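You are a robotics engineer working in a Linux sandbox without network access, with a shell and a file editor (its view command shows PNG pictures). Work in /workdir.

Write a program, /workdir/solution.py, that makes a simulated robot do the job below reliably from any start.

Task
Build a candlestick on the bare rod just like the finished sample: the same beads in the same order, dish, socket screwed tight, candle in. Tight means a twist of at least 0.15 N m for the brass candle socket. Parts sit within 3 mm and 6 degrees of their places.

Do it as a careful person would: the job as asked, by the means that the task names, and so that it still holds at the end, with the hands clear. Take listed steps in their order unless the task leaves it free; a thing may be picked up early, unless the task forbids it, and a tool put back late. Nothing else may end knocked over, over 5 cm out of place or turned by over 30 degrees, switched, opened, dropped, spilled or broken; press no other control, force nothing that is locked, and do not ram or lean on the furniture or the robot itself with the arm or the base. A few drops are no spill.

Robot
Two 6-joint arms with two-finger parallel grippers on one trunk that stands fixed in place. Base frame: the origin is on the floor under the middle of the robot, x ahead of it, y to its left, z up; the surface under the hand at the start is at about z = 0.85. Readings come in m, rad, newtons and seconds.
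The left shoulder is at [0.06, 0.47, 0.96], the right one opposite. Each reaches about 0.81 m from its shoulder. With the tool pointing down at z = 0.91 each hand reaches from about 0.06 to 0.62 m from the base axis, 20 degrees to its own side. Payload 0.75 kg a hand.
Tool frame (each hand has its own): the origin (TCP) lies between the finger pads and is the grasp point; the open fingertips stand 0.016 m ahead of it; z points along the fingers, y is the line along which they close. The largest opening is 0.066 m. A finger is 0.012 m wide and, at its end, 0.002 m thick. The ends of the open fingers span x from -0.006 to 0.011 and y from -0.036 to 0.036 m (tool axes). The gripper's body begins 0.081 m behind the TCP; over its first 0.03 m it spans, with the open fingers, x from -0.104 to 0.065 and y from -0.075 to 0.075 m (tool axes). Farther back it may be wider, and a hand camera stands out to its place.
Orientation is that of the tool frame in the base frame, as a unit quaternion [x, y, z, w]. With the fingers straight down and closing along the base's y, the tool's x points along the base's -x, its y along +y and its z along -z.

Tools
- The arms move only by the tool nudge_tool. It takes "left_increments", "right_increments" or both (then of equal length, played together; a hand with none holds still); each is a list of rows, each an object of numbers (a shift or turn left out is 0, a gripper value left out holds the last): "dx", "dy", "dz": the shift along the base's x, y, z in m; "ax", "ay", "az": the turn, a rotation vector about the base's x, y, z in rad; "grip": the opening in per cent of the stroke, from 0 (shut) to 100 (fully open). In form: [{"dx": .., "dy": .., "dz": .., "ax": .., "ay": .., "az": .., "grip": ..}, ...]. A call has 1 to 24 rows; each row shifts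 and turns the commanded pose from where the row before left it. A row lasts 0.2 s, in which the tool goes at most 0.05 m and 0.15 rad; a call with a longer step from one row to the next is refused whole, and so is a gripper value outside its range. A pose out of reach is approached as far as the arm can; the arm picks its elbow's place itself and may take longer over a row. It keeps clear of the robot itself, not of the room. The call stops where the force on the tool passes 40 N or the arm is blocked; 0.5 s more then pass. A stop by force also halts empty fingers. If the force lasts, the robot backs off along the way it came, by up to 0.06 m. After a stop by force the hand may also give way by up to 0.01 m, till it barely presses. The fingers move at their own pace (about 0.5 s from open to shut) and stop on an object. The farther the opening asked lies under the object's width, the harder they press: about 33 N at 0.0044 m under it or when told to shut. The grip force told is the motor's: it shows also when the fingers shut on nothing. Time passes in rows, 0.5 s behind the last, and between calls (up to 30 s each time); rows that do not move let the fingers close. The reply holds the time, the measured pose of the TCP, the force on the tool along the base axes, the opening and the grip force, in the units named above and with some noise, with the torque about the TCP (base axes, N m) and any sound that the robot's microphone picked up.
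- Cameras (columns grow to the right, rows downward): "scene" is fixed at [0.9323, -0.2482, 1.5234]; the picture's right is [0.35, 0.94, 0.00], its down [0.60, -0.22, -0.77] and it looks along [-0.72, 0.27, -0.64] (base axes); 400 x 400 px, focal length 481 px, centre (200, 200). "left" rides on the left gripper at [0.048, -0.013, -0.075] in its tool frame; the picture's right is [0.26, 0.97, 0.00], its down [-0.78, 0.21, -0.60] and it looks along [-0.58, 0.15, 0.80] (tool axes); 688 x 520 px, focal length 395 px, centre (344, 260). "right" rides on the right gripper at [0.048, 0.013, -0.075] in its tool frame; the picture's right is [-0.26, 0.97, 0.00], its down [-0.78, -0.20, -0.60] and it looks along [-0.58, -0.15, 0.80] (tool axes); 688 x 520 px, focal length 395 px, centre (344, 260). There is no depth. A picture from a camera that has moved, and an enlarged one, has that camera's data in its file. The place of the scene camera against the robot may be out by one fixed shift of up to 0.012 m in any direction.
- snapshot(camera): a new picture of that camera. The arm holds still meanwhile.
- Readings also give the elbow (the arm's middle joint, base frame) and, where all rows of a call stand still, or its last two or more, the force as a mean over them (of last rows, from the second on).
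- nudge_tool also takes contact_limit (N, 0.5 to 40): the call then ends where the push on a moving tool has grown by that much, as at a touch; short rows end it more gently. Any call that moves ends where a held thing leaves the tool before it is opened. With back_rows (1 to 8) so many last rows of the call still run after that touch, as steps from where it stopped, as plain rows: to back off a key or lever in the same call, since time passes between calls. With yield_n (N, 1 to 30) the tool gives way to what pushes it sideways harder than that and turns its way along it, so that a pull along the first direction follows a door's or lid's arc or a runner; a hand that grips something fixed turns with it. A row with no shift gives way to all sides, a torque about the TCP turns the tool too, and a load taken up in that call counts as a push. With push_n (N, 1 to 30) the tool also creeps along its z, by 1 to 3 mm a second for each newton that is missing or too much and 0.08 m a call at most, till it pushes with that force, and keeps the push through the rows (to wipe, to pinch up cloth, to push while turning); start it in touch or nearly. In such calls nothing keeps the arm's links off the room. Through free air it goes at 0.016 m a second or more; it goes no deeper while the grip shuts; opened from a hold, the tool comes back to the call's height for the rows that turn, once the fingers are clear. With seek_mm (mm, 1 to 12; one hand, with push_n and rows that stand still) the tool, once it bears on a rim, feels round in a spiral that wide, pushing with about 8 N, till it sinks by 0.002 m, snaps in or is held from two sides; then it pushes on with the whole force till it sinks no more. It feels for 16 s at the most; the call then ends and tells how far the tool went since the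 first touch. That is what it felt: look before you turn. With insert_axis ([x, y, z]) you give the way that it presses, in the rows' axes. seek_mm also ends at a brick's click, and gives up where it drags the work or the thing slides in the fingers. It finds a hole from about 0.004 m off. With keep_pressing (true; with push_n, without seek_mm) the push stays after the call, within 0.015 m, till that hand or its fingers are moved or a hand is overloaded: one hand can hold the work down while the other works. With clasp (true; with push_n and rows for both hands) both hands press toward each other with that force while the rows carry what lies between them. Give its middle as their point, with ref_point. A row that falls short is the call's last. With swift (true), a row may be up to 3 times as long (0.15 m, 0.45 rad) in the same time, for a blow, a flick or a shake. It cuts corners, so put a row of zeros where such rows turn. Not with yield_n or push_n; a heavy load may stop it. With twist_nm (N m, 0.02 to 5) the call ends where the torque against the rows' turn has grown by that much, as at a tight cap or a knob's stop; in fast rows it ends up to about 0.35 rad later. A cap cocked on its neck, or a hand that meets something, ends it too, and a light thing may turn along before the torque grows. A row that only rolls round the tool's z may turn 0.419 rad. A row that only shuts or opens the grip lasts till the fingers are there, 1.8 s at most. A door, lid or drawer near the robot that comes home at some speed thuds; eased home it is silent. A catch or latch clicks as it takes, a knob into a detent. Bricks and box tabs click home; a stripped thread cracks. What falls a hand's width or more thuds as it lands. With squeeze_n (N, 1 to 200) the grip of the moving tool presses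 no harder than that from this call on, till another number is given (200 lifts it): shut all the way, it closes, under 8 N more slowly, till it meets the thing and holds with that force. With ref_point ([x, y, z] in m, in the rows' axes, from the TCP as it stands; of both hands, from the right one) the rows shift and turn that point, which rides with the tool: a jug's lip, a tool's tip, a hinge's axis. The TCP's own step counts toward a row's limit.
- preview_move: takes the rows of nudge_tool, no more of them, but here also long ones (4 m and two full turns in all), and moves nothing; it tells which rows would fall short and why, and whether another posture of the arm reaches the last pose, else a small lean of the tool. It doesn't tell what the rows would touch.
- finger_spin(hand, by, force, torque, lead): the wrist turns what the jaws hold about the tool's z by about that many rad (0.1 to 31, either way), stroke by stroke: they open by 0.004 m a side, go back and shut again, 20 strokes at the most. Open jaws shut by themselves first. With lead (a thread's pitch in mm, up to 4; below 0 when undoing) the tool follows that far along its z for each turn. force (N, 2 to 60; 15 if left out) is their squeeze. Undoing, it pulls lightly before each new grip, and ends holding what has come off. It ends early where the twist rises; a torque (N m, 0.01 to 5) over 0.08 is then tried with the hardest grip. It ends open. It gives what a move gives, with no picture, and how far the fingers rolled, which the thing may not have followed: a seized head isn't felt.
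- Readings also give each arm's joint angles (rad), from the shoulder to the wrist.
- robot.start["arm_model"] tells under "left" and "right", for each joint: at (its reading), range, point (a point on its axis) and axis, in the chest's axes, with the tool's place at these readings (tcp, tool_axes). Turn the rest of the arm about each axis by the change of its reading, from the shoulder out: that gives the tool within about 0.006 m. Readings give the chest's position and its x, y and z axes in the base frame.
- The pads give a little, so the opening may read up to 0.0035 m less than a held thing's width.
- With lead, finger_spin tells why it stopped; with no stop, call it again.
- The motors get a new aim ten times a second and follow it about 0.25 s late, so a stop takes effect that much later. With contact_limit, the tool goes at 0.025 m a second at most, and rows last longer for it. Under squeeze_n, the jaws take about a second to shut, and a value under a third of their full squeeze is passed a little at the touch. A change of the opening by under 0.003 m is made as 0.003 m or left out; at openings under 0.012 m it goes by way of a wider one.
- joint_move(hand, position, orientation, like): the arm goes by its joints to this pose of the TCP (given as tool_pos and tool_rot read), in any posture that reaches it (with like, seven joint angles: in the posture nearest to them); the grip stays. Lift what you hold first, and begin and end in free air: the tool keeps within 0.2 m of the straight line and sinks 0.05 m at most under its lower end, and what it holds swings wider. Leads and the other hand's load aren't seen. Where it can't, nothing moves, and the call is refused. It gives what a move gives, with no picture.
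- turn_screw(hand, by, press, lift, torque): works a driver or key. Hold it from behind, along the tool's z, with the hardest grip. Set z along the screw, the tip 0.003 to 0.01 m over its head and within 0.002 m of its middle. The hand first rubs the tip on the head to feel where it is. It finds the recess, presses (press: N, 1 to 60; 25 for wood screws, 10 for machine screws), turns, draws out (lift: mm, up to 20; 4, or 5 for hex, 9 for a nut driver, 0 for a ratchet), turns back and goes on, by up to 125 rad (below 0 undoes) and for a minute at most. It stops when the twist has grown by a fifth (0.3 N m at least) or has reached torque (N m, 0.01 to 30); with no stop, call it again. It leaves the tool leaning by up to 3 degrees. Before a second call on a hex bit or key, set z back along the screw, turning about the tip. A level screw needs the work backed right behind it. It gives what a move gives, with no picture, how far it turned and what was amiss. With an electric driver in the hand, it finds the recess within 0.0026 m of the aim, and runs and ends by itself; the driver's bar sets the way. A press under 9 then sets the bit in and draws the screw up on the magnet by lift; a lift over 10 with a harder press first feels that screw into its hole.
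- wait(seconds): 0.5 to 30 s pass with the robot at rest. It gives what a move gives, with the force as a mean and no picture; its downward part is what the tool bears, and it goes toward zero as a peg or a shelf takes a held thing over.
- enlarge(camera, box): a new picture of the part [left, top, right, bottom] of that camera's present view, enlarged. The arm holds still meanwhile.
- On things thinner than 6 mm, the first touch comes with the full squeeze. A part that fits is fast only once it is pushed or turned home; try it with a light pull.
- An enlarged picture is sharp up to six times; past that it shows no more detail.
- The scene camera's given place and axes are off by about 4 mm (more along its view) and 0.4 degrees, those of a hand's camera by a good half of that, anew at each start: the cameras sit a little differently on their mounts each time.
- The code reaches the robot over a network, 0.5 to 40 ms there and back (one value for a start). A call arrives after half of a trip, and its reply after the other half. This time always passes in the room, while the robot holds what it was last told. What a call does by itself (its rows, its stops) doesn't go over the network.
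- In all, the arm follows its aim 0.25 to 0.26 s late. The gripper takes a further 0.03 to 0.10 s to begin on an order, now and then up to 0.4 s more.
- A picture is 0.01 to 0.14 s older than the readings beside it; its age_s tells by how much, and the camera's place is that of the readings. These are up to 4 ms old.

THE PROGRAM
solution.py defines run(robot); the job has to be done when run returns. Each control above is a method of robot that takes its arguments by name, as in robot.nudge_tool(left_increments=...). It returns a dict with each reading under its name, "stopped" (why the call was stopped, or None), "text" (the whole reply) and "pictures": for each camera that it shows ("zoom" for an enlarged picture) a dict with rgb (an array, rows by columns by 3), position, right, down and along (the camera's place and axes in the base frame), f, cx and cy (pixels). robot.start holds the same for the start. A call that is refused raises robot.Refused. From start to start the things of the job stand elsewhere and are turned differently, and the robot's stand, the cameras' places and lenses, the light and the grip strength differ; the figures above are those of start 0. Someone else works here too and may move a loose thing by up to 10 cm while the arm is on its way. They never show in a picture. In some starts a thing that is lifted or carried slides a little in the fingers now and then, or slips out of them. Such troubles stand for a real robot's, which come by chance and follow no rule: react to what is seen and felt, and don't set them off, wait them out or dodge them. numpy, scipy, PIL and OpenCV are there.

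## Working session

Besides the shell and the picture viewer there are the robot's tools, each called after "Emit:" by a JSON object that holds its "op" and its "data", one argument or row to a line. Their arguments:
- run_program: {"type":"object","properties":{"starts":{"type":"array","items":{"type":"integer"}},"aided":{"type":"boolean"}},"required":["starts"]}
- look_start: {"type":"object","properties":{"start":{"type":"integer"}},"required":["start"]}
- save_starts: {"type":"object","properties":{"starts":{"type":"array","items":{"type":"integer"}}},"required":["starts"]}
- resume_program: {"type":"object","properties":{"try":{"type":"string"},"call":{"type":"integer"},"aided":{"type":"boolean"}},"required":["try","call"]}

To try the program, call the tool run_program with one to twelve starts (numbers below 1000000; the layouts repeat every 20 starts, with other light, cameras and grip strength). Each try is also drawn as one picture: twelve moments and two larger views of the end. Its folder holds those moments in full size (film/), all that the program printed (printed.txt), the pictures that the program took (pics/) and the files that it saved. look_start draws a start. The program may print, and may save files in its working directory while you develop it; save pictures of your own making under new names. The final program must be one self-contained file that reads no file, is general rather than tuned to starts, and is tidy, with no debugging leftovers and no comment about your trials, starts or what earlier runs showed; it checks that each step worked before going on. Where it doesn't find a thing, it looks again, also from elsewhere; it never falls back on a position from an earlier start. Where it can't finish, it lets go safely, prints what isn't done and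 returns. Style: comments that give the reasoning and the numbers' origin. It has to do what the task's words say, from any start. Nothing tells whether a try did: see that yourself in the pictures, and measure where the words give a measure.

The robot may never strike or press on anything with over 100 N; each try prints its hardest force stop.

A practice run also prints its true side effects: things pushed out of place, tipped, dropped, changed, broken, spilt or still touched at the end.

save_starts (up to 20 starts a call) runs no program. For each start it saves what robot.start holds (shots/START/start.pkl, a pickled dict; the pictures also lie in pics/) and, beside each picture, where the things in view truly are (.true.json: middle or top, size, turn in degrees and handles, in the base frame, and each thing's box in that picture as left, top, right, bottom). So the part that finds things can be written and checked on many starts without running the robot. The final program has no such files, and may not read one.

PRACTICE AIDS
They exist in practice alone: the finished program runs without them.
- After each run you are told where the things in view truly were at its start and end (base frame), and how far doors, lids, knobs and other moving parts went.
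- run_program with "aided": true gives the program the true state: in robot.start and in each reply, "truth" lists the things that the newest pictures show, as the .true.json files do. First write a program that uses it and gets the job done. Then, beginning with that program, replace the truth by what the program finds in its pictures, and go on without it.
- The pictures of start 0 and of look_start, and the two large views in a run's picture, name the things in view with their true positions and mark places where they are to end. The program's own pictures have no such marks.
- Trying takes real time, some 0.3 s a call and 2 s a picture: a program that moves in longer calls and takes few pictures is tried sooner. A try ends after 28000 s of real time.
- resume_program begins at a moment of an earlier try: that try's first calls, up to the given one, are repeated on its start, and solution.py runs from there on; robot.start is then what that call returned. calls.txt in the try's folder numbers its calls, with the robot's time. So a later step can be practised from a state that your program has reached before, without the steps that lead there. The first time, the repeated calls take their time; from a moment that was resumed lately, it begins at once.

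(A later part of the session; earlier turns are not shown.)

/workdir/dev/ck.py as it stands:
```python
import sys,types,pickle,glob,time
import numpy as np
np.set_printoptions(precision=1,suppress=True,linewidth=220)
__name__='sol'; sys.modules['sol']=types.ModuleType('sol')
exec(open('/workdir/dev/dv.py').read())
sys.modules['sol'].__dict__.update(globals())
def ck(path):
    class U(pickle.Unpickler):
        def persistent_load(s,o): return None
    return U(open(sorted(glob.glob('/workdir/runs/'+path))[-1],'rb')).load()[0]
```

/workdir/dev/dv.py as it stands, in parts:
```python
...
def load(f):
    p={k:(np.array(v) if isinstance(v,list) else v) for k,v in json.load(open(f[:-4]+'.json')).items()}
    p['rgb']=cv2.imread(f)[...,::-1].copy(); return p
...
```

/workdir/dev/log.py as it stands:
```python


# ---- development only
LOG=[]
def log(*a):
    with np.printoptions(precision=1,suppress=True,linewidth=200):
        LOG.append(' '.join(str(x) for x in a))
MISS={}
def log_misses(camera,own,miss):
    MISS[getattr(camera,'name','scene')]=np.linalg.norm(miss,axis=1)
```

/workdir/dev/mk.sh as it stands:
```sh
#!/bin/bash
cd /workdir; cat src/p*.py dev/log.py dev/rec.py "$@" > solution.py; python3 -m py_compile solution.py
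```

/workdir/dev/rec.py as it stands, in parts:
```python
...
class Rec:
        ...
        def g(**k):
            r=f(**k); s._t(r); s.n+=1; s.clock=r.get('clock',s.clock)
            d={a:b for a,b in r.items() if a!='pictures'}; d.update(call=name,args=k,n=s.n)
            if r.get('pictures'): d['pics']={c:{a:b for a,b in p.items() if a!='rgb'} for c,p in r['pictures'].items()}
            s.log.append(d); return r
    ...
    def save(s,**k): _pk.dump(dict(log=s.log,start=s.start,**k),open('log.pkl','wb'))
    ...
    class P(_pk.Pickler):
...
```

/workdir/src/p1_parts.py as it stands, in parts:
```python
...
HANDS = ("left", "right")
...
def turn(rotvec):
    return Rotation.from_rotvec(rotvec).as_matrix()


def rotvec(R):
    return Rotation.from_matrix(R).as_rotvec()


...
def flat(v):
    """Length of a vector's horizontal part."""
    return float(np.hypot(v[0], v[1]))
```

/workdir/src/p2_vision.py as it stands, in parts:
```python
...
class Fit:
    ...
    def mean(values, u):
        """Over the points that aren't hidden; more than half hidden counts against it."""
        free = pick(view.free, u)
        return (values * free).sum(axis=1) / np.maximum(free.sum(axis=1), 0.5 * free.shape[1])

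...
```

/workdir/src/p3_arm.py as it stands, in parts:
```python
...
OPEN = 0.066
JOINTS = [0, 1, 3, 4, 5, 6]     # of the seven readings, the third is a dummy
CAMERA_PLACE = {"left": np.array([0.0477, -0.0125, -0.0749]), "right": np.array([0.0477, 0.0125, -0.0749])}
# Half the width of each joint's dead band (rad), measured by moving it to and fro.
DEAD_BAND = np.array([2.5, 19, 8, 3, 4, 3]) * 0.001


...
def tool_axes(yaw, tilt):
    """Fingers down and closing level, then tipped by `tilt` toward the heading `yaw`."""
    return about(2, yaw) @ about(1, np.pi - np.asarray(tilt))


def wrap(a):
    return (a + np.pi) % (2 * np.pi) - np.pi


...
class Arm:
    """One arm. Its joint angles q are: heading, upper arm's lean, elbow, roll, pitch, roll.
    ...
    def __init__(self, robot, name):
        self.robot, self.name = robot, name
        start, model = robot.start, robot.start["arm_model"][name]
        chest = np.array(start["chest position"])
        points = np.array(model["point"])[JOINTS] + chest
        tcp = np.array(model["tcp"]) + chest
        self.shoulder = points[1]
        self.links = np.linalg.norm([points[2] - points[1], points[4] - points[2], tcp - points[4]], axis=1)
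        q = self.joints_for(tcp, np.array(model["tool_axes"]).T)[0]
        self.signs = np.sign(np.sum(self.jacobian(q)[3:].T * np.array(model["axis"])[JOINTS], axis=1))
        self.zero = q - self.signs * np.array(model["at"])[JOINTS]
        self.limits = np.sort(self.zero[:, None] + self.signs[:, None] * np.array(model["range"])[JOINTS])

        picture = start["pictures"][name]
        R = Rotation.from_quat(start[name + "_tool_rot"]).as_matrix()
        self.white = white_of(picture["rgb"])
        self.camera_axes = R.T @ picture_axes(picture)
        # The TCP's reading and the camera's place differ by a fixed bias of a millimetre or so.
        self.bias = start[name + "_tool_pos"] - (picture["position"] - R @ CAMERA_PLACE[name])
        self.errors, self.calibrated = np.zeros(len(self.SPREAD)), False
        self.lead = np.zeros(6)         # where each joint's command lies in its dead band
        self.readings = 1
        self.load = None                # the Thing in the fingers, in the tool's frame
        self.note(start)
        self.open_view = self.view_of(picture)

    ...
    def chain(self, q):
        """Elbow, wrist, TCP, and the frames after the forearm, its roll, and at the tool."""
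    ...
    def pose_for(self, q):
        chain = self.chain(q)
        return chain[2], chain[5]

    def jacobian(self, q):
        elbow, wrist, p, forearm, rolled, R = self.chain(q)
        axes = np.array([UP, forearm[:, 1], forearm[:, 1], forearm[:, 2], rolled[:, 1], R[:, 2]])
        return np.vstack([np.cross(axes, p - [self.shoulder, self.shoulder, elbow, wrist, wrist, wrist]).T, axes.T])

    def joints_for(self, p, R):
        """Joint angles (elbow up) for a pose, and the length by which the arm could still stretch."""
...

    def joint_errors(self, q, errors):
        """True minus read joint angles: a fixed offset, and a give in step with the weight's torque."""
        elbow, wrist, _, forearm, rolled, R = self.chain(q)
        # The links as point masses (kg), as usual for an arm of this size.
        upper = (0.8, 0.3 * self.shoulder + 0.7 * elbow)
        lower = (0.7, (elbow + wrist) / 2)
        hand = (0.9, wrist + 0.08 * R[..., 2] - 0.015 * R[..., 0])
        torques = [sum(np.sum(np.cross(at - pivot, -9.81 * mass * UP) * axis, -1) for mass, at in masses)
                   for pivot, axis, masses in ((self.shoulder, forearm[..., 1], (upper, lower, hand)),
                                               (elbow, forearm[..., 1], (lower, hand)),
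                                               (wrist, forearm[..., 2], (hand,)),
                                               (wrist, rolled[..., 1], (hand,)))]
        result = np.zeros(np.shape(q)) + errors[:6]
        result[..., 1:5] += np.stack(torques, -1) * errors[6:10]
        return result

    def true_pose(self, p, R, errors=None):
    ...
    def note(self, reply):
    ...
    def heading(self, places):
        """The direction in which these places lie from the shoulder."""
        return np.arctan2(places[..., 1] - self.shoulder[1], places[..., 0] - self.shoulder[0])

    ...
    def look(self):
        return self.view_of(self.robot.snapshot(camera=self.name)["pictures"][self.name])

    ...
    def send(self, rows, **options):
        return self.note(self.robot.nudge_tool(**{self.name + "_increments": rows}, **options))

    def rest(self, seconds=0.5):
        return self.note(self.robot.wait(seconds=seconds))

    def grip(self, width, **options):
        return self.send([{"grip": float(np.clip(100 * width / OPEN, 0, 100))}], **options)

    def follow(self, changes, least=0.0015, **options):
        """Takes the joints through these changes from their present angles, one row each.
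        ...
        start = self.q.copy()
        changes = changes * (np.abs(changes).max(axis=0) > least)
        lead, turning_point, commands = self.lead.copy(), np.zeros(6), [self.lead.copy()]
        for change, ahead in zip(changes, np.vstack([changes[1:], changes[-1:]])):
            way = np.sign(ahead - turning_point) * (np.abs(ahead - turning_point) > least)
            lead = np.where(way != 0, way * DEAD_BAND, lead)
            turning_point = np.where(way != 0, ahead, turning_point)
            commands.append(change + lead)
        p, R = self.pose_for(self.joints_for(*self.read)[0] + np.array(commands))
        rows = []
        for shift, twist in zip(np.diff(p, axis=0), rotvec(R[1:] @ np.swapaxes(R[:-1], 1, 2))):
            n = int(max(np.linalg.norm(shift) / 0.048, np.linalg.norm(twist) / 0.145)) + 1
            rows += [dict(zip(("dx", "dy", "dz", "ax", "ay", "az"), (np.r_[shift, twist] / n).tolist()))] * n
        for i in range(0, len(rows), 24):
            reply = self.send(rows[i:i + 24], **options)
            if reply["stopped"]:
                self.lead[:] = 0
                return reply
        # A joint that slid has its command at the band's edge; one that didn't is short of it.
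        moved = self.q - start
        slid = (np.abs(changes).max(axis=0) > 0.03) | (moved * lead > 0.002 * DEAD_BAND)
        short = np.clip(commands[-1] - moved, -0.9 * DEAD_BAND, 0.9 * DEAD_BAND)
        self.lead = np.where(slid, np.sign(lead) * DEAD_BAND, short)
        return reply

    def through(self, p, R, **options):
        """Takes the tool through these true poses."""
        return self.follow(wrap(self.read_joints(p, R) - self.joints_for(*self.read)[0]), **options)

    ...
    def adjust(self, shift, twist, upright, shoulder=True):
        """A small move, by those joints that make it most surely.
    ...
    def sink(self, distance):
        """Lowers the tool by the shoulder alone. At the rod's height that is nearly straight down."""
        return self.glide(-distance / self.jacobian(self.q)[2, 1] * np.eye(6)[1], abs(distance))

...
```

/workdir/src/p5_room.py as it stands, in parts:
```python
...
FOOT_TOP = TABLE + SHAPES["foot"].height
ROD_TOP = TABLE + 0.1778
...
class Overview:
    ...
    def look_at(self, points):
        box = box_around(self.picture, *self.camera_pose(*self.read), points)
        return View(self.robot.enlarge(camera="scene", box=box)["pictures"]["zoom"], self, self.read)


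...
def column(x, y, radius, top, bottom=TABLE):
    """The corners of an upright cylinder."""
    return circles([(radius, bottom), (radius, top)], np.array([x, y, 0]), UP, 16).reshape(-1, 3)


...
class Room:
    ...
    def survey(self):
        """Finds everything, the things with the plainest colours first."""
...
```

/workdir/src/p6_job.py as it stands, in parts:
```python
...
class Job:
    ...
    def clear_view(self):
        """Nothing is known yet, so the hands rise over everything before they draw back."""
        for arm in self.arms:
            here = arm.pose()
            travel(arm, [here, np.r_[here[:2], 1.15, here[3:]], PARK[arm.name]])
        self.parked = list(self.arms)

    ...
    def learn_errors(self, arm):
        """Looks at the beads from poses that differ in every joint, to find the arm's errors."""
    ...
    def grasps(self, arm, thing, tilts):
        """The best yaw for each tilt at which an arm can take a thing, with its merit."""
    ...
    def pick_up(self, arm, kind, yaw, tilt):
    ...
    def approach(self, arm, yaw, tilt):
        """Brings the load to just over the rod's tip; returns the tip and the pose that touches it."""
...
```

```bash
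cd /workdir && sed -n '/^pick/,$p' runs/017_start13/log.txt | cut -c1-300
```

```text
pick socket right yaw 0.49 tilt 0.00 [ 383.6 -295.7  865.4] [ 0.3 -1.2 -0. ] 2 miss 0.55
   at [0.9 0.2 2.6] [-1.   1.1  3.7] -> 1 [-0.1 -0.5 -0.4] [-1.9  3.  -3.4]
   at [-0.6 -0.7  0.7] [-3.2  5.6  1.5] -> 0 [-0.6 -0.7  0.7] [-3.2  5.6  1.5]
   at [-0.9 -0.3 -0.3] [ 3.6  3.5 -3.9] -> 0 [-0.9 -0.3 -0.3] [ 3.6  3.5 -3.9]
   width 26.9 of 26.8 [ 0.  -0.2  4.7]
lead [ 2.5 19.  -8.   0.6  4.  -3. ]
free -1.4 [   -9.1    32.9   -50.9    35.     46.  -1397. ] [-42.6  -5.2   2.4] [-1.8  1.8 -1.4] [0.09, -0.08, -0.01] None
free -1.4 [   -4.1    94.   -159.1    14.    129.1 -2796.1] [-45.6 -46.5   4.9] [-0.3  1.7 -0.7] [0.13, -0.04, 0.03] None
free 1.4 [   -7.1    83.1   -82.3    35.     61.3 -1405.2] [-61.4 -33.7   5.3] [  1.5   6.6 -17.5] [-0.09, 0.04, 0.01] None
free 1.4 [  1.7  36.2  -0.4   4.   -7.6 -11.3] [-18.7 -21.4   1.6] [  2.4   5.7 -17.3] [-0.07, 0.02, -0.02] None
free 1.4 [  16.7   36.2  -62.4  -35.    51.4 1390.7] [ 14.  -39.3   1.5] [-1.   1.4 -0.5] [0.08, -0.02, 0.01] None
free 1.4 [   9.6   92.2 -158.4  -14.   128.5 2791.7] [-22.8 -59.5   4.4] [-1.7  2.3 -0.7] [-0.08, 0.01, 0.03] None
free -1.4 [  16.5   83.3  -81.5  -38.    58.6 1400.6] [ -2.7 -70.2   4.5] [  2.9   6.4 -17.6] [-0.14, 0.09, 0.04] None
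free -1.4 [ 6.5 38.3 -2.6 -2.  -4.3  2.5] [-15.5 -27.5   1.7] [  0.8   6.3 -17.8] [-0.05, -0.01, -0.04] None
   depth -39 [-0.5 -1.3  1.4] [ 4.  -2.6  1.6] -> 0 [-0.5 -1.3  1.4] [ 6.1 10.   4.8]
   part sup 0.98 seen 1.00 hole 0.00 [-13.2 -18.7] [  0.4   0.4   0.7  24.1  29.5 106.3] rod sup 0.96 seen 0.85 [-0.2 -0.6 -0.4] [0.6 0.5 1.7] d [-0.1 -1.2 56.5]
   part sup 1.00 seen 0.39 hole 0.00 [-11.6 -15. ] [ 4.7  2.4  2.8 29.3 30.1 30.4] rod sup 0.93 seen 1.00 [-0.1  0.2  0.4] [4.6 2.3 3.1] d [ 0.8 -1.  54.9]
   offset [ 0.4 -0.8 55.1] load [-0.5 -0.3  7.2] [  16.9    0.3 -999.9]
   depth -16 [ 0.3 -1.3 -2.3] [ 1.  -2.2  0.7] -> 0 [ 0.3 -1.3 -2.3] [4.5 5.3 0.2]
   depth -7 [ 1.  -0.   2.6] [ 3.5 -3.8  0. ] -> 0 [ 1.  -0.   2.6] [4.8 7.6 3.5]
   lined up 4 0.68 [-1.6 -1.2  9.3]
CHECKPOINT over call 71
```

```bash
cd /workdir && ls shots | tr '\n' ' '; ls shots/0 shots/0/pics; cat > dev/l1.py <<'EOF'
import json,glob,numpy as np
import cv2
K={'teal':'teal','yellow':'yellow','green':'green','blue':'blue ball','purple':'purple','red':'red ring','pink':'pink','black':'black disc','orange':'orange','dish':'drip dish','socket':'socket','candle':'cream candle','foot':'candlestick foot','sample':'sample','block':'candle block'}
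def layout(s):
    T={};cups={}
    for f in glob.glob('/workdir/shots/%d/pics/*.true.json'%s):
        j=json.load(open(f)); j=j['things'] if isinstance(j,dict) and 'things' in j else j
        for t in j:
            for k,n in K.items():
                if n in t['name'] and 'centre' in t: T[k]=t
            if 'cup' in t['name'] and 'centre' in t: cups[tuple(t['centre'])]=t
            if 'scale' in t['name'] and 'centre' in t: T[t['name']]=t
    return T,list(cups.values())
if __name__=='__main__':
    ims=[]
    for s in range(20):
        T,cups=layout(s); f=np.array(T['foot']['centre'][:2])
        d=[np.hypot(*(f-[.06,y])) for y in(.47,-.47)]
        print(s,f,np.round(d,3),'sample %.3f'%np.hypot(*(f-T['sample']['centre'][:2])),'socket',T['socket']['centre'][:2],'candle',T['candle']['centre'][:2],'minx %.3f'%min(t['centre'][0]-t['size'][0]/2 for t in T.values()))
        im=np.full((250,400,3),255,np.uint8); P=lambda c:(int(200-c[1]*400),int(250-(c[0]-.05)*400))
        col={'teal':(160,160,0),'yellow':(0,220,240),'green':(0,180,0),'blue':(255,80,0),'purple':(200,0,140),'red':(0,0,255),'pink':(200,150,255),'black':(0,0,0),'orange':(0,140,255),'dish':(160,160,160),'socket':(0,110,150),'candle':(170,220,230),'foot':(110,110,110),'sample':(200,200,220),'block':(90,150,190)}
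        for k,t in T.items():
            if k in col: cv2.circle(im,P(t['centre']),int(t['size'][0]*200),col[k],-1)
        for t in cups: cv2.circle(im,P(t['centre']),15,(60,100,150),1)
        for y in(.47,-.47):
            for r in(.48,.52): cv2.circle(im,P((.06,y)),int(r*400),(200,200,200),1)
        cv2.putText(im,str(s),(5,20),0,.7,(0,0,0),2); cv2.rectangle(im,(0,0),(399,249),(0,0,0)); ims.append(im)
    cv2.imwrite('/workdir/dev/m.png',np.vstack([np.hstack(ims[i:i+4]) for i in range(0,20,4)]))
EOF
python3 dev/l1.py
```

```text
0 1 10 11 12 13 14 15 16 17 18 19 2 3 4 5 6 7 8 9 shots/0:
pics
start.pkl

shots/0/pics:
000_left.json
000_left.png
000_left.true.json
000_right.json
000_right.png
000_right.true.json
000_scene.json
000_scene.png
000_scene.true.json
0 [0.35  0.022] [0.534 0.571] sample 0.240 socket [0.375, -0.306] candle [0.27, -0.177] minx 0.244
1 [0.335 0.068] [0.487 0.604] sample 0.257 socket [0.332, -0.234] candle [0.282, -0.189] minx 0.242
2 [0.354 0.037] [0.523 0.586] sample 0.226 socket [0.393, -0.266] candle [0.313, -0.128] minx 0.232
3 [ 0.447 -0.078] [0.671 0.551] sample 0.224 socket [0.543, -0.413] candle [0.452, -0.246] minx 0.339
4 [ 0.32 -0.03] [0.564 0.511] sample 0.259 socket [0.405, -0.297] candle [0.295, -0.274] minx 0.252
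5 [ 0.399 -0.013] [0.59  0.569] sample 0.225 socket [0.382, -0.295] candle [0.319, -0.279] minx 0.292
6 [0.445 0.08 ] [0.548 0.671] sample 0.239 socket [0.428, -0.162] candle [0.398, -0.217] minx 0.343Traceback (most recent call last):
  File "/workdir/dev/l1.py", line 19, in <module>
    print(s,f,np.round(d,3),'sample %.3f'%np.hypot(*(f-T['sample']['centre'][:2])),'socket',T['socket']['centre'][:2],'candle',T['candle']['centre'][:2],'minx %.3f'%min(t['centre'][0]-t['size'][0]/2 for t in T.values()))
                                                                                                                                                                     ~~~^^^^^^^^^^^^^^^^^^^^^^^^^^^^^^^^^^^^^^^^^^^^^^^^^^^
  File "/workdir/dev/l1.py", line 19, in <genexpr>
    print(s,f,np.round(d,3),'sample %.3f'%np.hypot(*(f-T['sample']['centre'][:2])),'socket',T['socket']['centre'][:2],'candle',T['candle']['centre'][:2],'minx %.3f'%min(t['centre'][0]-t['size'][0]/2 for t in T.values()))
                                                                                                                                                                                        ~^^^^^^^^
KeyError: 'size'
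```

View /workdir/dev/m.png

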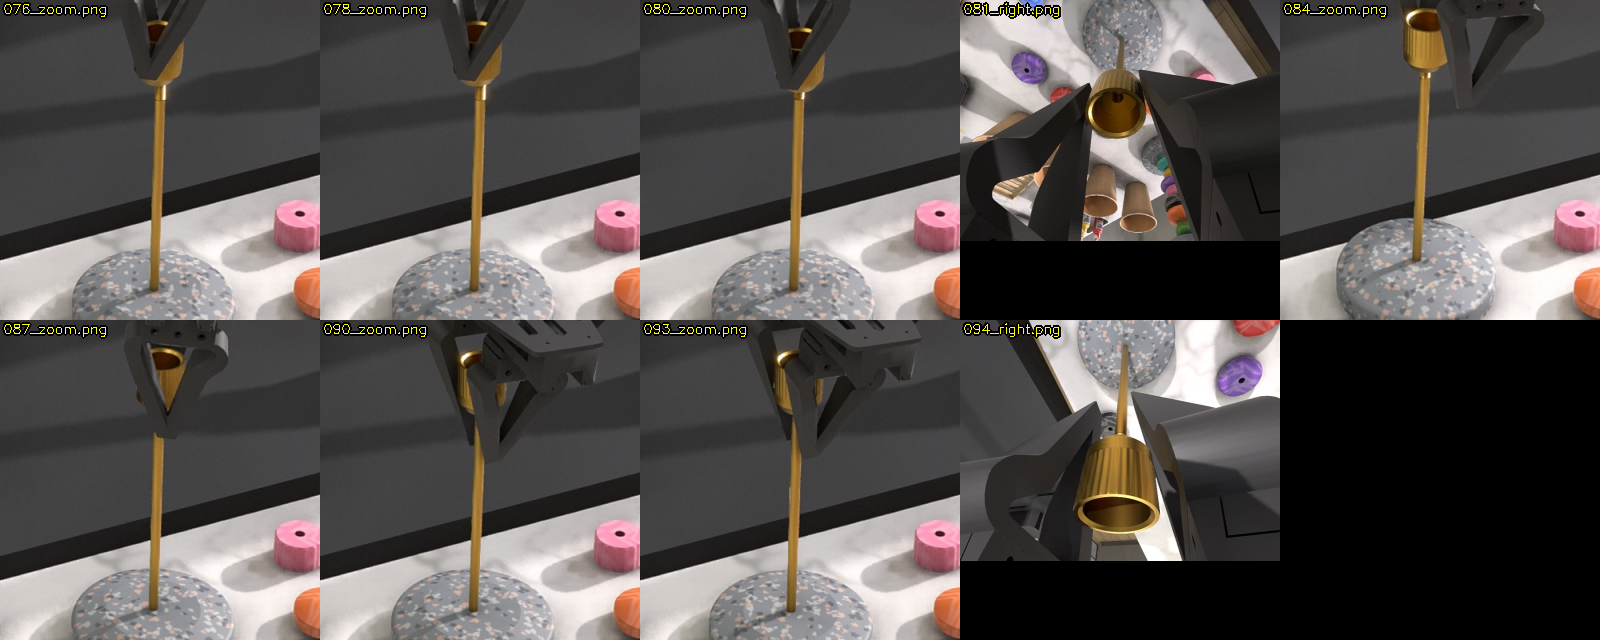

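```bash
cd /workdir && sed -i "/if 'scale' in/d" dev/l1.py && python3 dev/l1.py | cut -c1-120
```

```text
0 [0.35  0.022] [0.534 0.571] sample 0.240 socket [0.375, -0.306] candle [0.27, -0.177] minx 0.244
1 [0.335 0.068] [0.487 0.604] sample 0.257 socket [0.332, -0.234] candle [0.282, -0.189] minx 0.242
2 [0.354 0.037] [0.523 0.586] sample 0.226 socket [0.393, -0.266] candle [0.313, -0.128] minx 0.232
3 [ 0.447 -0.078] [0.671 0.551] sample 0.224 socket [0.543, -0.413] candle [0.452, -0.246] minx 0.339
4 [ 0.32 -0.03] [0.564 0.511] sample 0.259 socket [0.405, -0.297] candle [0.295, -0.274] minx 0.252
5 [ 0.399 -0.013] [0.59  0.569] sample 0.225 socket [0.382, -0.295] candle [0.319, -0.279] minx 0.292
6 [0.445 0.08 ] [0.548 0.671] sample 0.239 socket [0.428, -0.162] candle [0.398, -0.217] minx 0.343
7 [ 0.406 -0.045] [0.62  0.548] sample 0.216 socket [0.329, -0.458] candle [0.454, -0.429] minx 0.278
8 [ 0.405 -0.032] [0.609 0.558] sample 0.223 socket [0.371, -0.222] candle [0.335, -0.168] minx 0.279
9 [0.303 0.098] [0.444 0.618] sample 0.227 socket [0.334, -0.105] candle [0.277, -0.277] minx 0.251
10 [0.321 0.027] [0.514 0.561] sample 0.237 socket [0.252, -0.248] candle [0.36, -0.239] minx 0.238
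11 [0.365 0.063] [0.509 0.614] sample 0.242 socket [0.515, -0.235] candle [0.391, -0.273] minx 0.281
12 [ 0.338 -0.023] [0.566 0.526] sample 0.242 socket [0.448, -0.335] candle [0.345, -0.358] minx 0.226
13 [ 0.318 -0.067] [0.596 0.479] sample 0.235 socket [0.378, -0.297] candle [0.256, -0.374] minx 0.245
14 [0.381 0.083] [0.503 0.639] sample 0.231 socket [0.492, -0.237] candle [0.4, -0.206] minx 0.316
15 [ 0.346 -0.037] [0.582 0.519] sample 0.246 socket [0.339, -0.333] candle [0.268, -0.148] minx 0.226
16 [ 0.375 -0.027] [0.588 0.544] sample 0.223 socket [0.353, -0.232] candle [0.456, -0.405] minx 0.293
17 [0.376 0.094] [0.491 0.646] sample 0.219 socket [0.429, -0.182] candle [0.515, -0.215] minx 0.289
18 [ 0.395 -0.02 ] [0.594 0.561] sample 0.236 socket [0.42, -0.212] candle [0.387, -0.317] minx 0.294
19 [ 0.348 -0.032] [0.579 0.524] sample 0.250 socket [0.345, -0.381] candle [0.38, -0.21] minx 0.242
```

View /workdir/dev/m.png

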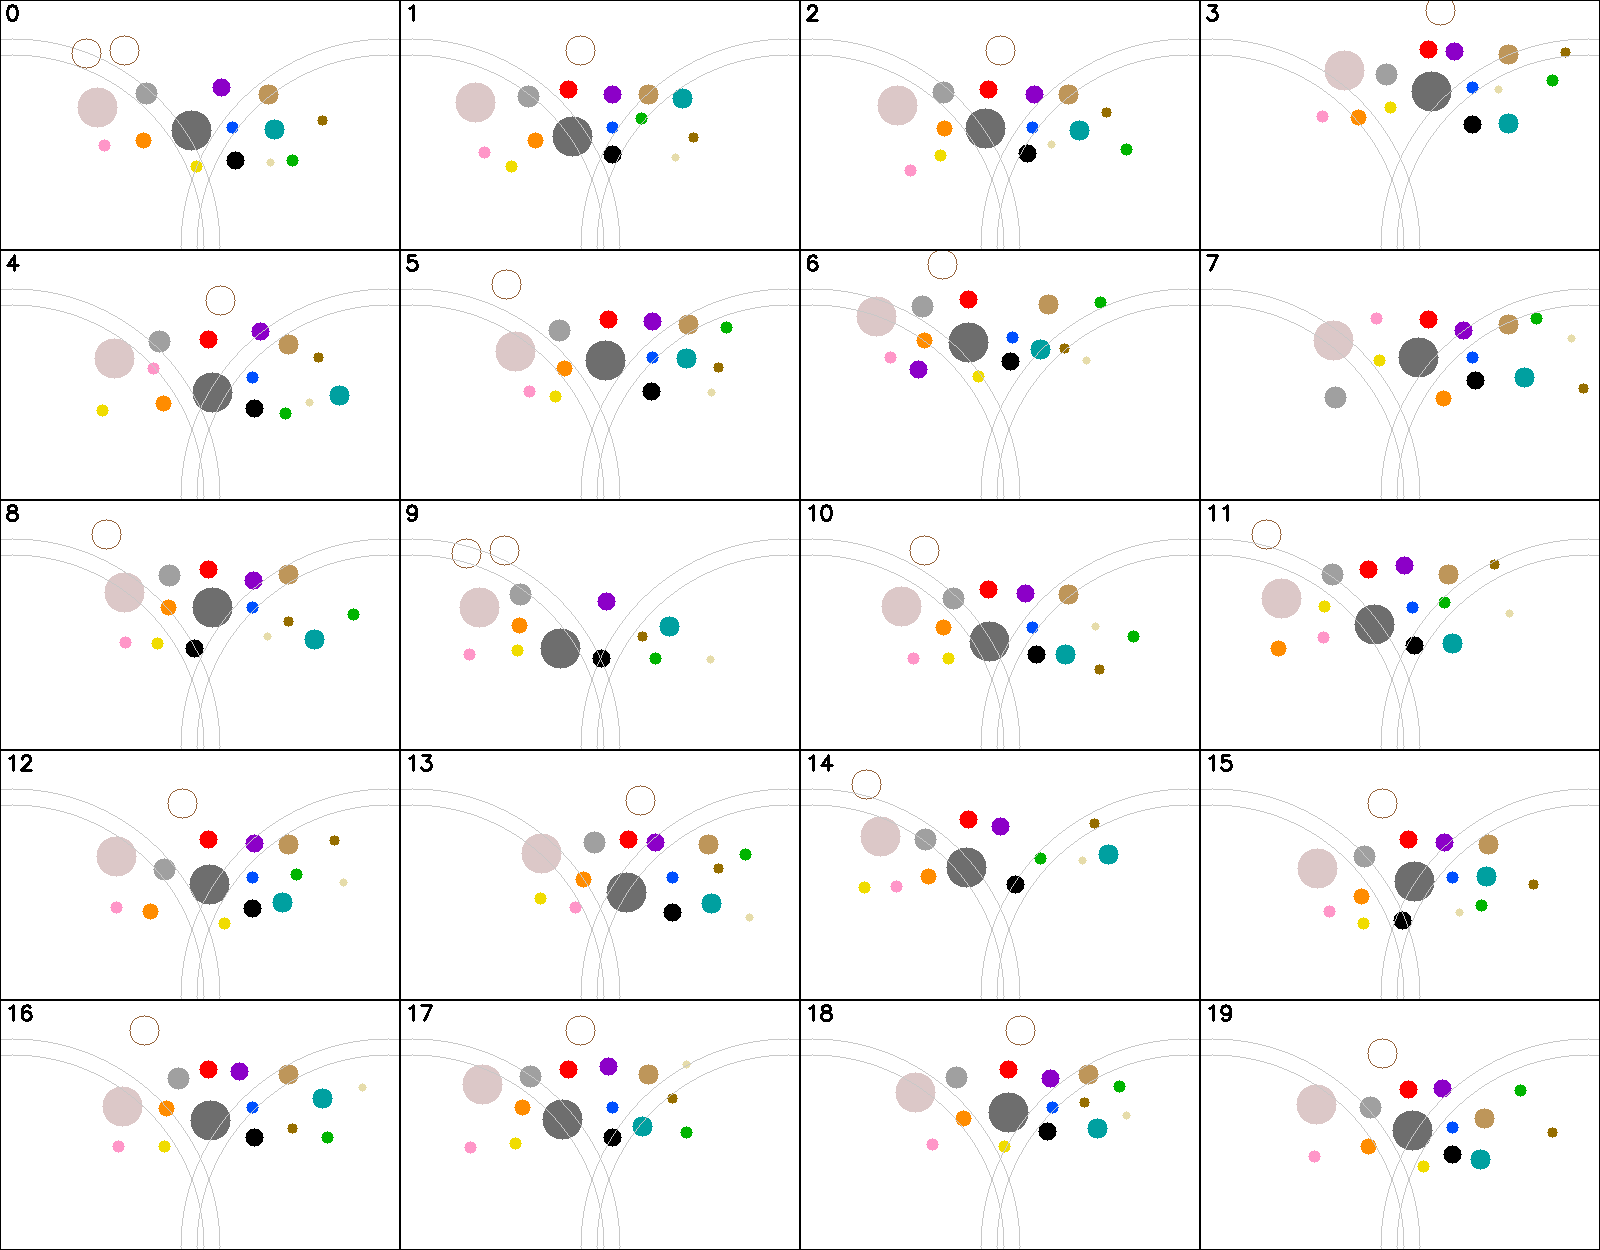

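```bash
cd /workdir && cat > dev/j6.py <<'EOF'
exec(open('/workdir/dev/ck.py').read())
from scipy.optimize import least_squares
class FR:
    def __init__(s,st): s.start=st
d=pickle.load(open('/workdir/runs/017_start13/log.pkl','rb')); n='right'
a=Arm(FR(d['start']),n)
for e in d['log']:
    if n+'_joint angles' in e: a.note(e)
a.note(d['start']); p0,R0=a.read; print('start sag',rotvec(R0@tool_axes(0,0).T)*1e3, a.q)
p=np.zeros(3); R=np.eye(3); S=[]
for e in d['log']:
    rows=e['args'].get(n+'_increments',[])
    for r in rows:
        p=p+[r.get(k,0) for k in('dx','dy','dz')]; R=turn([r.get(k,0) for k in('ax','ay','az')])@R
    if rows: a.note(e); S.append((e['n'],p,R,a.q.copy(),'dx' not in rows[0] and 'ax' in rows[0]))
def res(x,only):
    return np.array([wrap(a.joints_for(p0+x[:3]+p,R@turn(x[3:6])@tool_axes(0,0))[0]-q) for n_,p,R,q,roll in S if roll or not only])
f=least_squares(lambda x:np.r_[((res(x,True)-x[6:])/DEAD_BAND).ravel(),x[:3]/0.01,x[6:]/0.02],np.zeros(12))
print('x',f.x*1e3)
for s,r in zip(S,res(f.x,False)): print(s[0],r*1e3,'q',s[3])
EOF
python3 dev/j6.py
```

```text
start sag [-7.6  8.4  1.1] [0.9 0.3 1.3 0.  1.6 0.9]
x [  1.6   2.3   3.    4.7  -3.4   0.1  -0.1 -17.2  -7.1   0.8  -7.5  -0. ]
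2 [ 11.8 -10.3   9.6  -2.2  -7.9  10. ] q [ 0.5 -0.3  1.6  0.   1.9  0.1]
20 [ 2.1 14.7  1.2  0.3 -9.3 -4.9] q [ 1.1 -0.2  1.7 -0.   1.6 -0. ]
23 [ -1.8  10.7 -18.8  -3.3  -4.9   0.7] q [ 1.2  0.4  1.2 -0.2  1.4  0.8]
26 [ -6.7  -6.7   5.2 -10.8 -22.9   3.4] q [ 1.3 -0.3  2.2 -0.5  0.8  1.1]
29 [206.2  -7.9   2.4 -79.6 -94.1 170.7] q [-0.2 -1.   2.2  0.5  1.6 -0.8]
32 [ 13.1  15.   -6.4  -1.8 -26.4   3.4] q [ 0.4 -0.3  2.1  0.3  1.2 -1. ]
35 [  1.5  16.  -20.2  -0.2  -3.3   6.3] q [ 0.8  0.3  1.6 -0.   1.3 -0.3]
41 [ 2.3 13.9 -7.3  4.5 -8.6  5.4] q [0.5 0.3 1.7 0.  1.2 0. ]
44 [ 4.3 10.9 -7.3  0.5 -6.5  8.4] q [0.5 0.3 1.7 0.  1.2 0. ]
45 [  4.2  10.5   0.5   1.2 -15.5   6.8] q [0.5 0.3 1.7 0.  1.1 0. ]
46 [ 4.3 14.  -4.6  2.2 -8.4  8.9] q [0.5 0.3 1.7 0.  1.1 0. ]
47 [  4.3  15.5  -2.5   2.3 -16.6   5. ] q [0.5 0.4 1.8 0.  1.  0. ]
48 [  6.5  15.2  -3.5  -4.1 -16.7  13.5] q [0.5 0.4 1.8 0.  1.  0. ]
49 [ 4.5 14.2 -8.5  1.9 -7.7  6.5] q [0.5 0.4 1.8 0.  1.  0. ]
51 [  6.6 -26.  -15.7   1.7  -7.4   6.5] q [0.5 0.3 1.7 0.  1.1 0. ]
52 [  3.9   2.  -11.7   0.2  -9.5  -3.3] q [1.  0.7 0.5 0.  1.9 0. ]
53 [ -0.6   4.8 -21.3   1.   -2.6  -5.5] q [ 1.   0.8  0.5  0.   2.  -1.4]
54 [  3.4  -0.7 -10.4  -0.6  -6.6  -5.2] q [ 1.   0.8  0.4  0.   2.1 -2.8]
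55 [ -2.6 -45.3  10.    1.  -17.8   2.6] q [ 1.   0.8  0.5  0.   2.  -1.4]
56 [  2.  -34.2 -11.4  -3.7  -1.8   7.8] q [1.  0.8 0.5 0.  1.9 0. ]
57 [  0.5   2.2 -11.5   0.2  -6.8   5.7] q [ 1.   0.8  0.5 -0.   2.   1.4]
58 [ -1.4   1.4 -11.9   2.8  -5.4   4.9] q [ 1.   0.8  0.4 -0.   2.1  2.8]
59 [  0.6 -44.8   7.5   3.2 -13.9  -4.2] q [ 1.   0.8  0.5 -0.   2.   1.4]
60 [ -2.9 -36.3  -9.2   2.3  -5.   -6.1] q [1.  0.8 0.5 0.  1.9 0. ]
61 [ -0.9 -41.1  -3.   -3.8 -10.2  -2. ] q [1.  0.7 0.5 0.  2.  0. ]
62 [ -0.8 -31.4  -0.4  -4.2  -9.8   2. ] q [1.  0.7 0.6 0.  1.9 0. ]
66 [ -0.7 -27.3 -14.   -3.2  -0.4   2. ] q [1.  0.7 0.7 0.  1.8 0. ]
67 [  1.1 -27.4  -4.6  -3.3  -4.4   4.2] q [1.  0.7 0.7 0.  1.8 0. ]
68 [ -0.7 -27.4  -5.1   0.6  -1.5   5.7] q [1.  0.7 0.7 0.  1.8 0. ]
69 [ -0.7 -27.5  -6.6   1.1  -3.6   2. ] q [1.  0.7 0.7 0.  1.8 0. ]
70 [ -0.7 -25.4  -7.8  -2.5  -0.8  -1.3] q [1.  0.7 0.7 0.  1.8 0. ]
71 [ -0.6 -25.6  -7.4  -0.4  -8.5   8.5] q [1.  0.7 0.7 0.  1.8 0. ]
```

```bash
cd /workdir && cat > dev/j7.py <<'EOF'
exec(open('/workdir/dev/ck.py').read())
from scipy.optimize import least_squares
class FR:
    def __init__(s,st): s.start=st
def series(f,n):
    d=pickle.load(open('/workdir/runs/%s/log.pkl'%f,'rb'))
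    a=Arm(FR(d['start']),n)
    L=[]
    for e in d['log']:
        if e['call']=='finger_spin' or e.get('stopped'): break
        L.append(e)
    for e in L:
        if n+'_joint angles' in e: a.note(e)
    a.note(d['start']); p0,R0=a.read; z=a.zero.copy(); q=a.q
    p=np.zeros(3); R=np.eye(3); S=[]
    for e in L:
        rows=e['args'].get(n+'_increments',[]); path=[]
        for r in rows:
            p=p+[r.get(k,0) for k in('dx','dy','dz')]; R=turn([r.get(k,0) for k in('ax','ay','az')])@R; path.append((p,R))
        if rows:
            q=z+a.signs*np.array(e[n+'_joint angles'])[JOINTS]
            S.append((path,q))
    # direction of each joint's last travel, by a play model on the commands
    out=[]; y=a.joints_for(p0,R0)[0]
    for path,q in S:
        y0=y.copy(); 
        for p,R in path:
            c=a.joints_for(p0+p,R@R0)[0]; y=np.clip(y,c-DEAD_BAND,c+DEAD_BAND)
        s=(c-y)/DEAD_BAND
        if np.abs(y-y0).max()>0.02 and flat(a.chain(q)[1]-a.shoulder)>0.12 and q[4]>0.6: out.append((p,R,q,s))
    return a,p0,R0,[np.array(x) for x in zip(*out)]
def taus(a,q):
    e=np.zeros(19); e[6:10]=1; return a.joint_errors(q,e)
if __name__=='sol':
  for f in ['017_start13','013_start13','011_start0','008_start10','008_start17','008_start3','008_start5']:
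    for n in HANDS:
        try: a,p0,R0,(P,RR,Q,S)=series(f,n)
        except ValueError: continue
        if len(P)<6: continue
        T=taus(a,Q)
        def res(x):
            c=a.joints_for(p0+x[:3]+P,RR@turn(x[3:6])@tool_axes(0,0))[0]
            return wrap(c-Q)-S*x[12:18]+T*x[6:12]
        ft=least_squares(lambda x:np.r_[(res(x)/0.003).ravel(),x[:6]/0.01,x[6:12]/0.03,(x[12:]-DEAD_BAND)/0.01],np.zeros(18),loss='soft_l1')
        print(f,n,len(P),'off',ft.x[:6]*1e3,'sag',ft.x[7:11]*1e3,'band',ft.x[12:]*1e3,'rms',np.median(np.abs(res(ft.x)),0)*1e3,'tau',T[:,1:5].mean(0))
EOF
python3 dev/j7.py
```

```text
017_start13 right 24 off [ 0.2 -0.6  7.4  4.9 -5.  -0.9] sag [3.5 1.8 6.7 0.6] band [ 0.9 18.5  6.5  1.5  3.7  3.1] rms [1.3 2.9 3.6 1.2 3.  2. ] tau [6.3 3.5 0.  0.1]
013_start13 left 9 off [-2.6  2.7  5.3 -8.7 -1.9  0.9] sag [ 3.7 -1.6 10.4 18.5] band [ 3.  19.7  7.8  3.3  5.3  5.5] rms [3.3 2.6 2.5 1.5 3.  1.9] tau [4.9 3.9 0.  0.3]
013_start13 right 48 off [-1.5 -1.7  5.3  4.9  3.3  1.3] sag [ 3.7 -0.3 -5.5  0.6] band [ 2.5 18.5  8.2  2.7  4.7  2.4] rms [1.9 2.8 3.3 2.5 3.6 3.2] tau [5.6 3.8 0.  0.3]
011_start0 left 7 off [-1.1  2.   3.6 -6.1  0.   0.6] sag [ 3.2 -0.8 -2.   7.3] band [ 3.1 15.7  8.4  2.7  4.3  4.4] rms [1.2 1.4 0.8 2.5 1.  1.9] tau [ 4.2  3.8 -0.   0.2]
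011_start0 right 13 off [-0.4 -1.3  7.9  7.9 -1.8  3.2] sag [ 2.8  1.5  1.6 -3.2] band [ 1.9 15.2  7.8  3.   5.2  3.7] rms [1.1 1.1 2.5 2.1 1.9 2.6] tau [ 4.9  3.5 -0.1  0.1]
008_start10 left 21 off [ 0.3  1.1  8.5 -7.1 -5.9 -0.4] sag [ 3.6  2.6 13.7 -6.7] band [ 1.7 17.6 10.5  2.1  4.7  2.6] rms [1.7 3.1 1.7 2.  2.3 2.9] tau [5.1 3.9 0.1 0.3]
008_start10 right 19 off [-1.2 -1.6  8.7 10.  -6.3  2.5] sag [ 4.1 -0.4  7.9 24.8] band [ 2.8 18.   6.8  3.   3.7  4.8] rms [2.4 2.1 1.6 1.6 2.  2.3] tau [ 4.8  3.9 -0.   0.3]
008_start17 left 18 off [-1.8  1.6  3.8 -6.2  0.   2.9] sag [ 3.1  0.3  0.5 11.7] band [ 2.1 15.4  7.3  3.2  3.7  4. ] rms [2.3 3.3 1.8 1.8 2.6 2.7] tau [4.5 3.8 0.1 0.2]
008_start17 right 16 off [-0.9 -2.3 11.3  7.7 -5.2 -0.4] sag [ 3.4  1.5 10.8 -1.1] band [ 3.  17.3  7.8  1.3  3.7  2. ] rms [1.  1.2 1.3 1.4 1.4 2.3] tau [4.9 3.9 0.  0.2]
008_start3 left 16 off [ 1.  -0.6  9.2 -5.4 -7.  -1.4] sag [ 1.8  3.5 15.4  2.4] band [ 4.1 12.4  8.4  2.5  4.3  3. ] rms [1.9 3.2 1.9 0.9 1.4 1.8] tau [4.7 3.8 0.  0.2]
008_start3 right 19 off [-0.1 -0.8  5.7  7.7 -6.9  0.1] sag [ 3.6  1.1 13.3 11.3] band [ 2.9 16.6  7.1  2.5  3.5  3.6] rms [1.1 1.3 3.6 1.9 1.7 1.8] tau [ 4.   3.8 -0.1  0.2]
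008_start5 left 19 off [-0.1  0.7  6.5 -4.2 -2.2 -0. ] sag [ 2.5  2.1  2.1 -6.1] band [ 3.3 16.   9.1  3.8  4.5  4.3] rms [1.9 1.5 2.8 1.5 3.3 3.2] tau [4.7 3.8 0.1 0.2]
008_start5 right 19 off [ 0.4 -0.9  9.4  7.7 -8.3  0.5] sag [ 3.5  2.4 20.2 -1.7] band [ 3.4 15.7  8.5  1.5  2.9  3.2] rms [2.3 3.  3.1 2.2 2.2 2.4] tau [4.2 3.9 0.  0.2]
```

```bash
cd /workdir && python3 - <<'EOF'
import re
s=open('src/p3_arm.py').read()
s=s.replace('''DEAD_BAND = np.array([2.5, 19, 8, 3, 4, 3]) * 0.001
''','''DEAD_BAND = np.array([2.5, 18, 8, 3, 4, 3]) * 0.001
# How far each joint rests below its command (rad per N m of the arm's own weight), and how
# stiffly it follows it (N m per rad); both from commands set against readings.
SAG = np.array([0, 3.3, 1.3, 8, 5, 0]) * 0.001
STIFFNESS = np.array([43, 105, 144, 10, 37, 10])
''')
s=s.replace('''        self.note(start)
        self.open_view''','''        self.push = 0.0                 # the force with which it is to press down
        self.note(start)
        # The commanded pose can't be read. It follows the rows exactly, and where it began
        # is averaged from the places at which the joints come to rest.
        self.command, self.rests = self.pose_for(self.q + self.strain(self.q)), 1
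        self.open_view''')
s=s.replace('''    def joint_errors(self, q, errors):
        """True minus read joint angles: a fixed offset, and a give in step with the weight's torque."""
''','''    def weight(self, q):
        """The torque of the arm's own weight about each joint."""
''')
s=s.replace('''        result = np.zeros(np.shape(q)) + errors[:6]
        result[..., 1:5] += np.stack(torques, -1) * errors[6:10]
        return result
''','''        return np.stack([0 * torques[0], *torques, 0 * torques[0]], -1)

    def joint_errors(self, q, errors):
        """True minus read joint angles: a fixed offset, and a give in step with the weight's torque."""
        return errors[:6] + self.weight(q) * np.r_[0, errors[6:10], 0]

    def strain(self, q):
        """How far the commands have to lie off these joint angles to bear the arm and to push."""
        return -SAG * self.weight(q) - self.push * self.jacobian(q)[2] / STIFFNESS
''')
s=s.replace('''        return self.note(self.robot.nudge_tool(**{self.name + "_increments": rows}, **options))
''','''        reply = self.note(self.robot.nudge_tool(**{self.name + "_increments": rows}, **options))
        p, R = self.command
        for row in rows:
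            step = np.array([row.get(key, 0) for key in ROW])
            p, R = p + step[:3], turn(step[3:]) @ R
        self.command = p, R
        if reply["stopped"]:            # the robot then takes the measured pose as its command
            self.command, self.rests, self.push, self.lead = self.read, 2, 0.0, np.zeros(6)
        return reply

    def steer(self, changes, **options):
        """Takes the joints' commands through these changes from where they are, a row or more each."""
        p, R = self.pose_for(self.joints_for(*self.command)[0] + np.vstack([np.zeros(6), changes]))
        rows = []
        for shift, twist in zip(np.diff(p, axis=0), rotvec(R[1:] @ np.swapaxes(R[:-1], 1, 2))):
            n = int(max(np.linalg.norm(shift) / 0.048, np.linalg.norm(twist) / 0.145)) + 1
            rows += [dict(zip(ROW, (np.r_[shift, twist] / n).tolist()))] * n
        for i in range(0, len(rows), 24):
            reply = self.send(rows[i:i + 24], **options)
            if reply["stopped"]:
                break
        return reply

    def press(self, force):
        """Changes the force with which the tool presses on what it rests on."""
        before, self.push = self.strain(self.q), force
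        return self.steer(np.arange(1, 5)[:, None] / 4 * (self.strain(self.q) - before))
''')
a=s.index('        p, R = self.pose_for(self.joints_for(*self.read)[0] + np.array(commands))')
b=s.index('        # A joint that slid')
s=s[:a]+'''        strains = [self.strain(start + change) - self.strain(start) for change in changes]
        reply = self.steer(np.array(commands[1:]) - commands[0] + strains, **options)
        if reply["stopped"]:
            return reply
'''+s[b:]
s=s.replace('''        self.lead = np.where(slid, np.sign(lead) * DEAD_BAND, short)
''','''        self.lead = np.where(slid, np.sign(lead) * DEAD_BAND, short)
        if slid[1] and slid[2] and not self.push and np.abs(changes[-1, :5]).max() > 0.1:
            self.rests += 1
            (p, R), (p1, R1) = self.command, self.pose_for(self.joints_for(*self.read)[0] + self.lead + self.strain(self.q))
            self.command = p + (p1 - p) / min(self.rests, 15), turn(rotvec(R1 @ R.T) / min(self.rests, 15)) @ R
''')
s=s.replace('''JOINTS = [0, 1, 3, 4, 5, 6]''','''ROW = ("dx", "dy", "dz", "ax", "ay", "az")
JOINTS = [0, 1, 3, 4, 5, 6]''')
open('src/p3_arm.py','w').write(s)
EOF
cat > dev/e12.py <<'EOF'
def roll(a,ang,step=0.14):
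    n=int(abs(ang)/step)+1
    return a.follow(np.arange(1,n+1)[:,None]/n*ang*np.eye(6)[5])
def run(robot):
    import traceback
    robot=Rec(robot)
    try:
        job=Job(robot); room=job.room
        job.clear_view(); room.survey()
        a=job.arms[1]; job.learn_errors(a)
        room.survey()
        k='socket'; t=room.things[k]; g=job.grasps(a,t,[0])[0]
        job.pick_up(a,k,g[1],0)
        tip,p=job.approach(a,a.heading(room.foot.centre),0)
        q0=a.q.copy()
        def st(n,r):
            T=robot.truth; s,f=T['socket'],T['foot']
            log(n,(a.p-p)*1e3,'F',a.force,'T',r['right_wrist_torque'],'q6 %.2f w %.1f'%(a.q[5],a.width*1e3),'lag',(a.joints_for(*a.command)[0]-a.q)*1e3,'S',s['centre'],s['yaw'],'F',f['centre'],f['yaw'],f['tilt'],(s['yaw']-f['yaw'])%360,r['stopped'] or '',r.get('sound') or '')
        for i in range(4):
            r=a.sink(max(a.p[2]-p[2],0)+0.005); st('sunk',r)
            if a.p[2]<p[2]-0.003: break
            r=a.adjust(np.r_[(p-a.p)[:2],0],np.zeros(3),0.1,False); st('slid',r)
            if a.p[2]<p[2]-0.003: break
        for stroke in range(7):
            F=[3,3,5,5,5,10,15][stroke]
            st('press %d'%F,a.press(F))
            while a.q[5]<2.3: st('  roll',roll(a,min(1.4,2.8-a.q[5])))
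            st('free',a.press(0))
            st('open',a.grip(0.045))
            if stroke in(0,6): room.scene.look_at(column(*tip[:2],0.03,ROD_TOP+0.035,FOOT_TOP)); a.look()
            if stroke==6: break
            st('back',roll(a,-2.8-a.q[5]))
            st('shut',a.grip(0,squeeze_n=200))
    except Exception: log(traceback.format_exc()); print('EXC')
    finally:
        robot.save(); open('log.txt','w').write('\n'.join(LOG))
EOF
dev/mk.sh dev/e12.py
```

```text
(no output)
```

Emit:
{"op": "run_program", "data": {
  "starts": [13],
  "aided": true
}}

```text
start 13: the program ran to its end; ended at 217 s after 130 calls; force stops 0; side effects: none; picture: runs/018_start13/film.png
truly, at the start (base frame, m): candlestick foot middle [0.318, -0.067, 0.939], turned -21.0 degrees; teal cone bead middle [0.291, -0.279, 0.86], turned -17.0 degrees; yellow ball bead middle [0.304, 0.15, 0.863], turned 85.0 degrees; purple ring bead middle [0.444, -0.139, 0.857], turned -80.0 degrees; pink drum bead middle [0.282, 0.061, 0.861], turned 72.0 degrees; black disc bead middle [0.269, -0.18, 0.856], turned -85.0 degrees; orange spindle bead middle [0.352, 0.042, 0.86], turned -88.0 degrees; green ball bead middle [0.414, -0.363, 0.863], turned 61.0 degrees; grey drip dish middle [0.444, 0.014, 0.855], turned -88.0 degrees; cream candle middle [0.256, -0.374, 0.89], turned -108.0 degrees; brass candle socket middle [0.378, -0.297, 0.865], turned 139.0 degrees; blue ball bead middle [0.356, -0.18, 0.863], turned -90.0 degrees; finished sample candlestick middle [0.416, 0.147, 0.98], turned -79.0 degrees; candle block middle [0.438, -0.27, 0.862], turned -90.0 degrees; red ring bead middle [0.452, -0.07, 0.857], turned -90.0 degrees; clean paper cup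 middle [0.55, -0.1, 0.892], turned -80.0 degrees
truly, at the end (base frame, m): candlestick foot middle [0.322, -0.064, 0.939], turned -24.0 degrees; teal cone bead middle [0.291, -0.279, 0.86], turned -17.0 degrees; yellow ball bead middle [0.304, 0.15, 0.863], turned 85.0 degrees; purple ring bead middle [0.444, -0.139, 0.857], turned -80.0 degrees; pink drum bead middle [0.282, 0.061, 0.861], turned 72.0 degrees; black disc bead middle [0.269, -0.18, 0.856], turned -85.0 degrees; orange spindle bead middle [0.352, 0.042, 0.86], turned -88.0 degrees; green ball bead middle [0.414, -0.363, 0.863], turned 61.0 degrees; grey drip dish middle [0.444, 0.014, 0.855], turned -88.0 degrees; cream candle middle [0.256, -0.374, 0.89], turned -108.0 degrees; brass candle socket middle [0.322, -0.064, 1.033], turned -128.0 degrees; blue ball bead middle [0.356, -0.18, 0.863], turned -90.0 degrees; red ring bead middle [0.452, -0.07, 0.857], turned -90.0 degrees; finished sample candlestick middle [0.416, 0.147, 0.98], turned -79.0 degrees; clean paper cup middle [0.54, -0.005, 0.892], turned -125.0 degrees; clean paper cup middle [0.55, -0.1, 0.892], turned -80.0 degrees
truly, parts that move: scale tare button slides from 0 (shut) to 2 (open) mm: -0 at the start, -0 to -0 on the way, -0 at the end
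```

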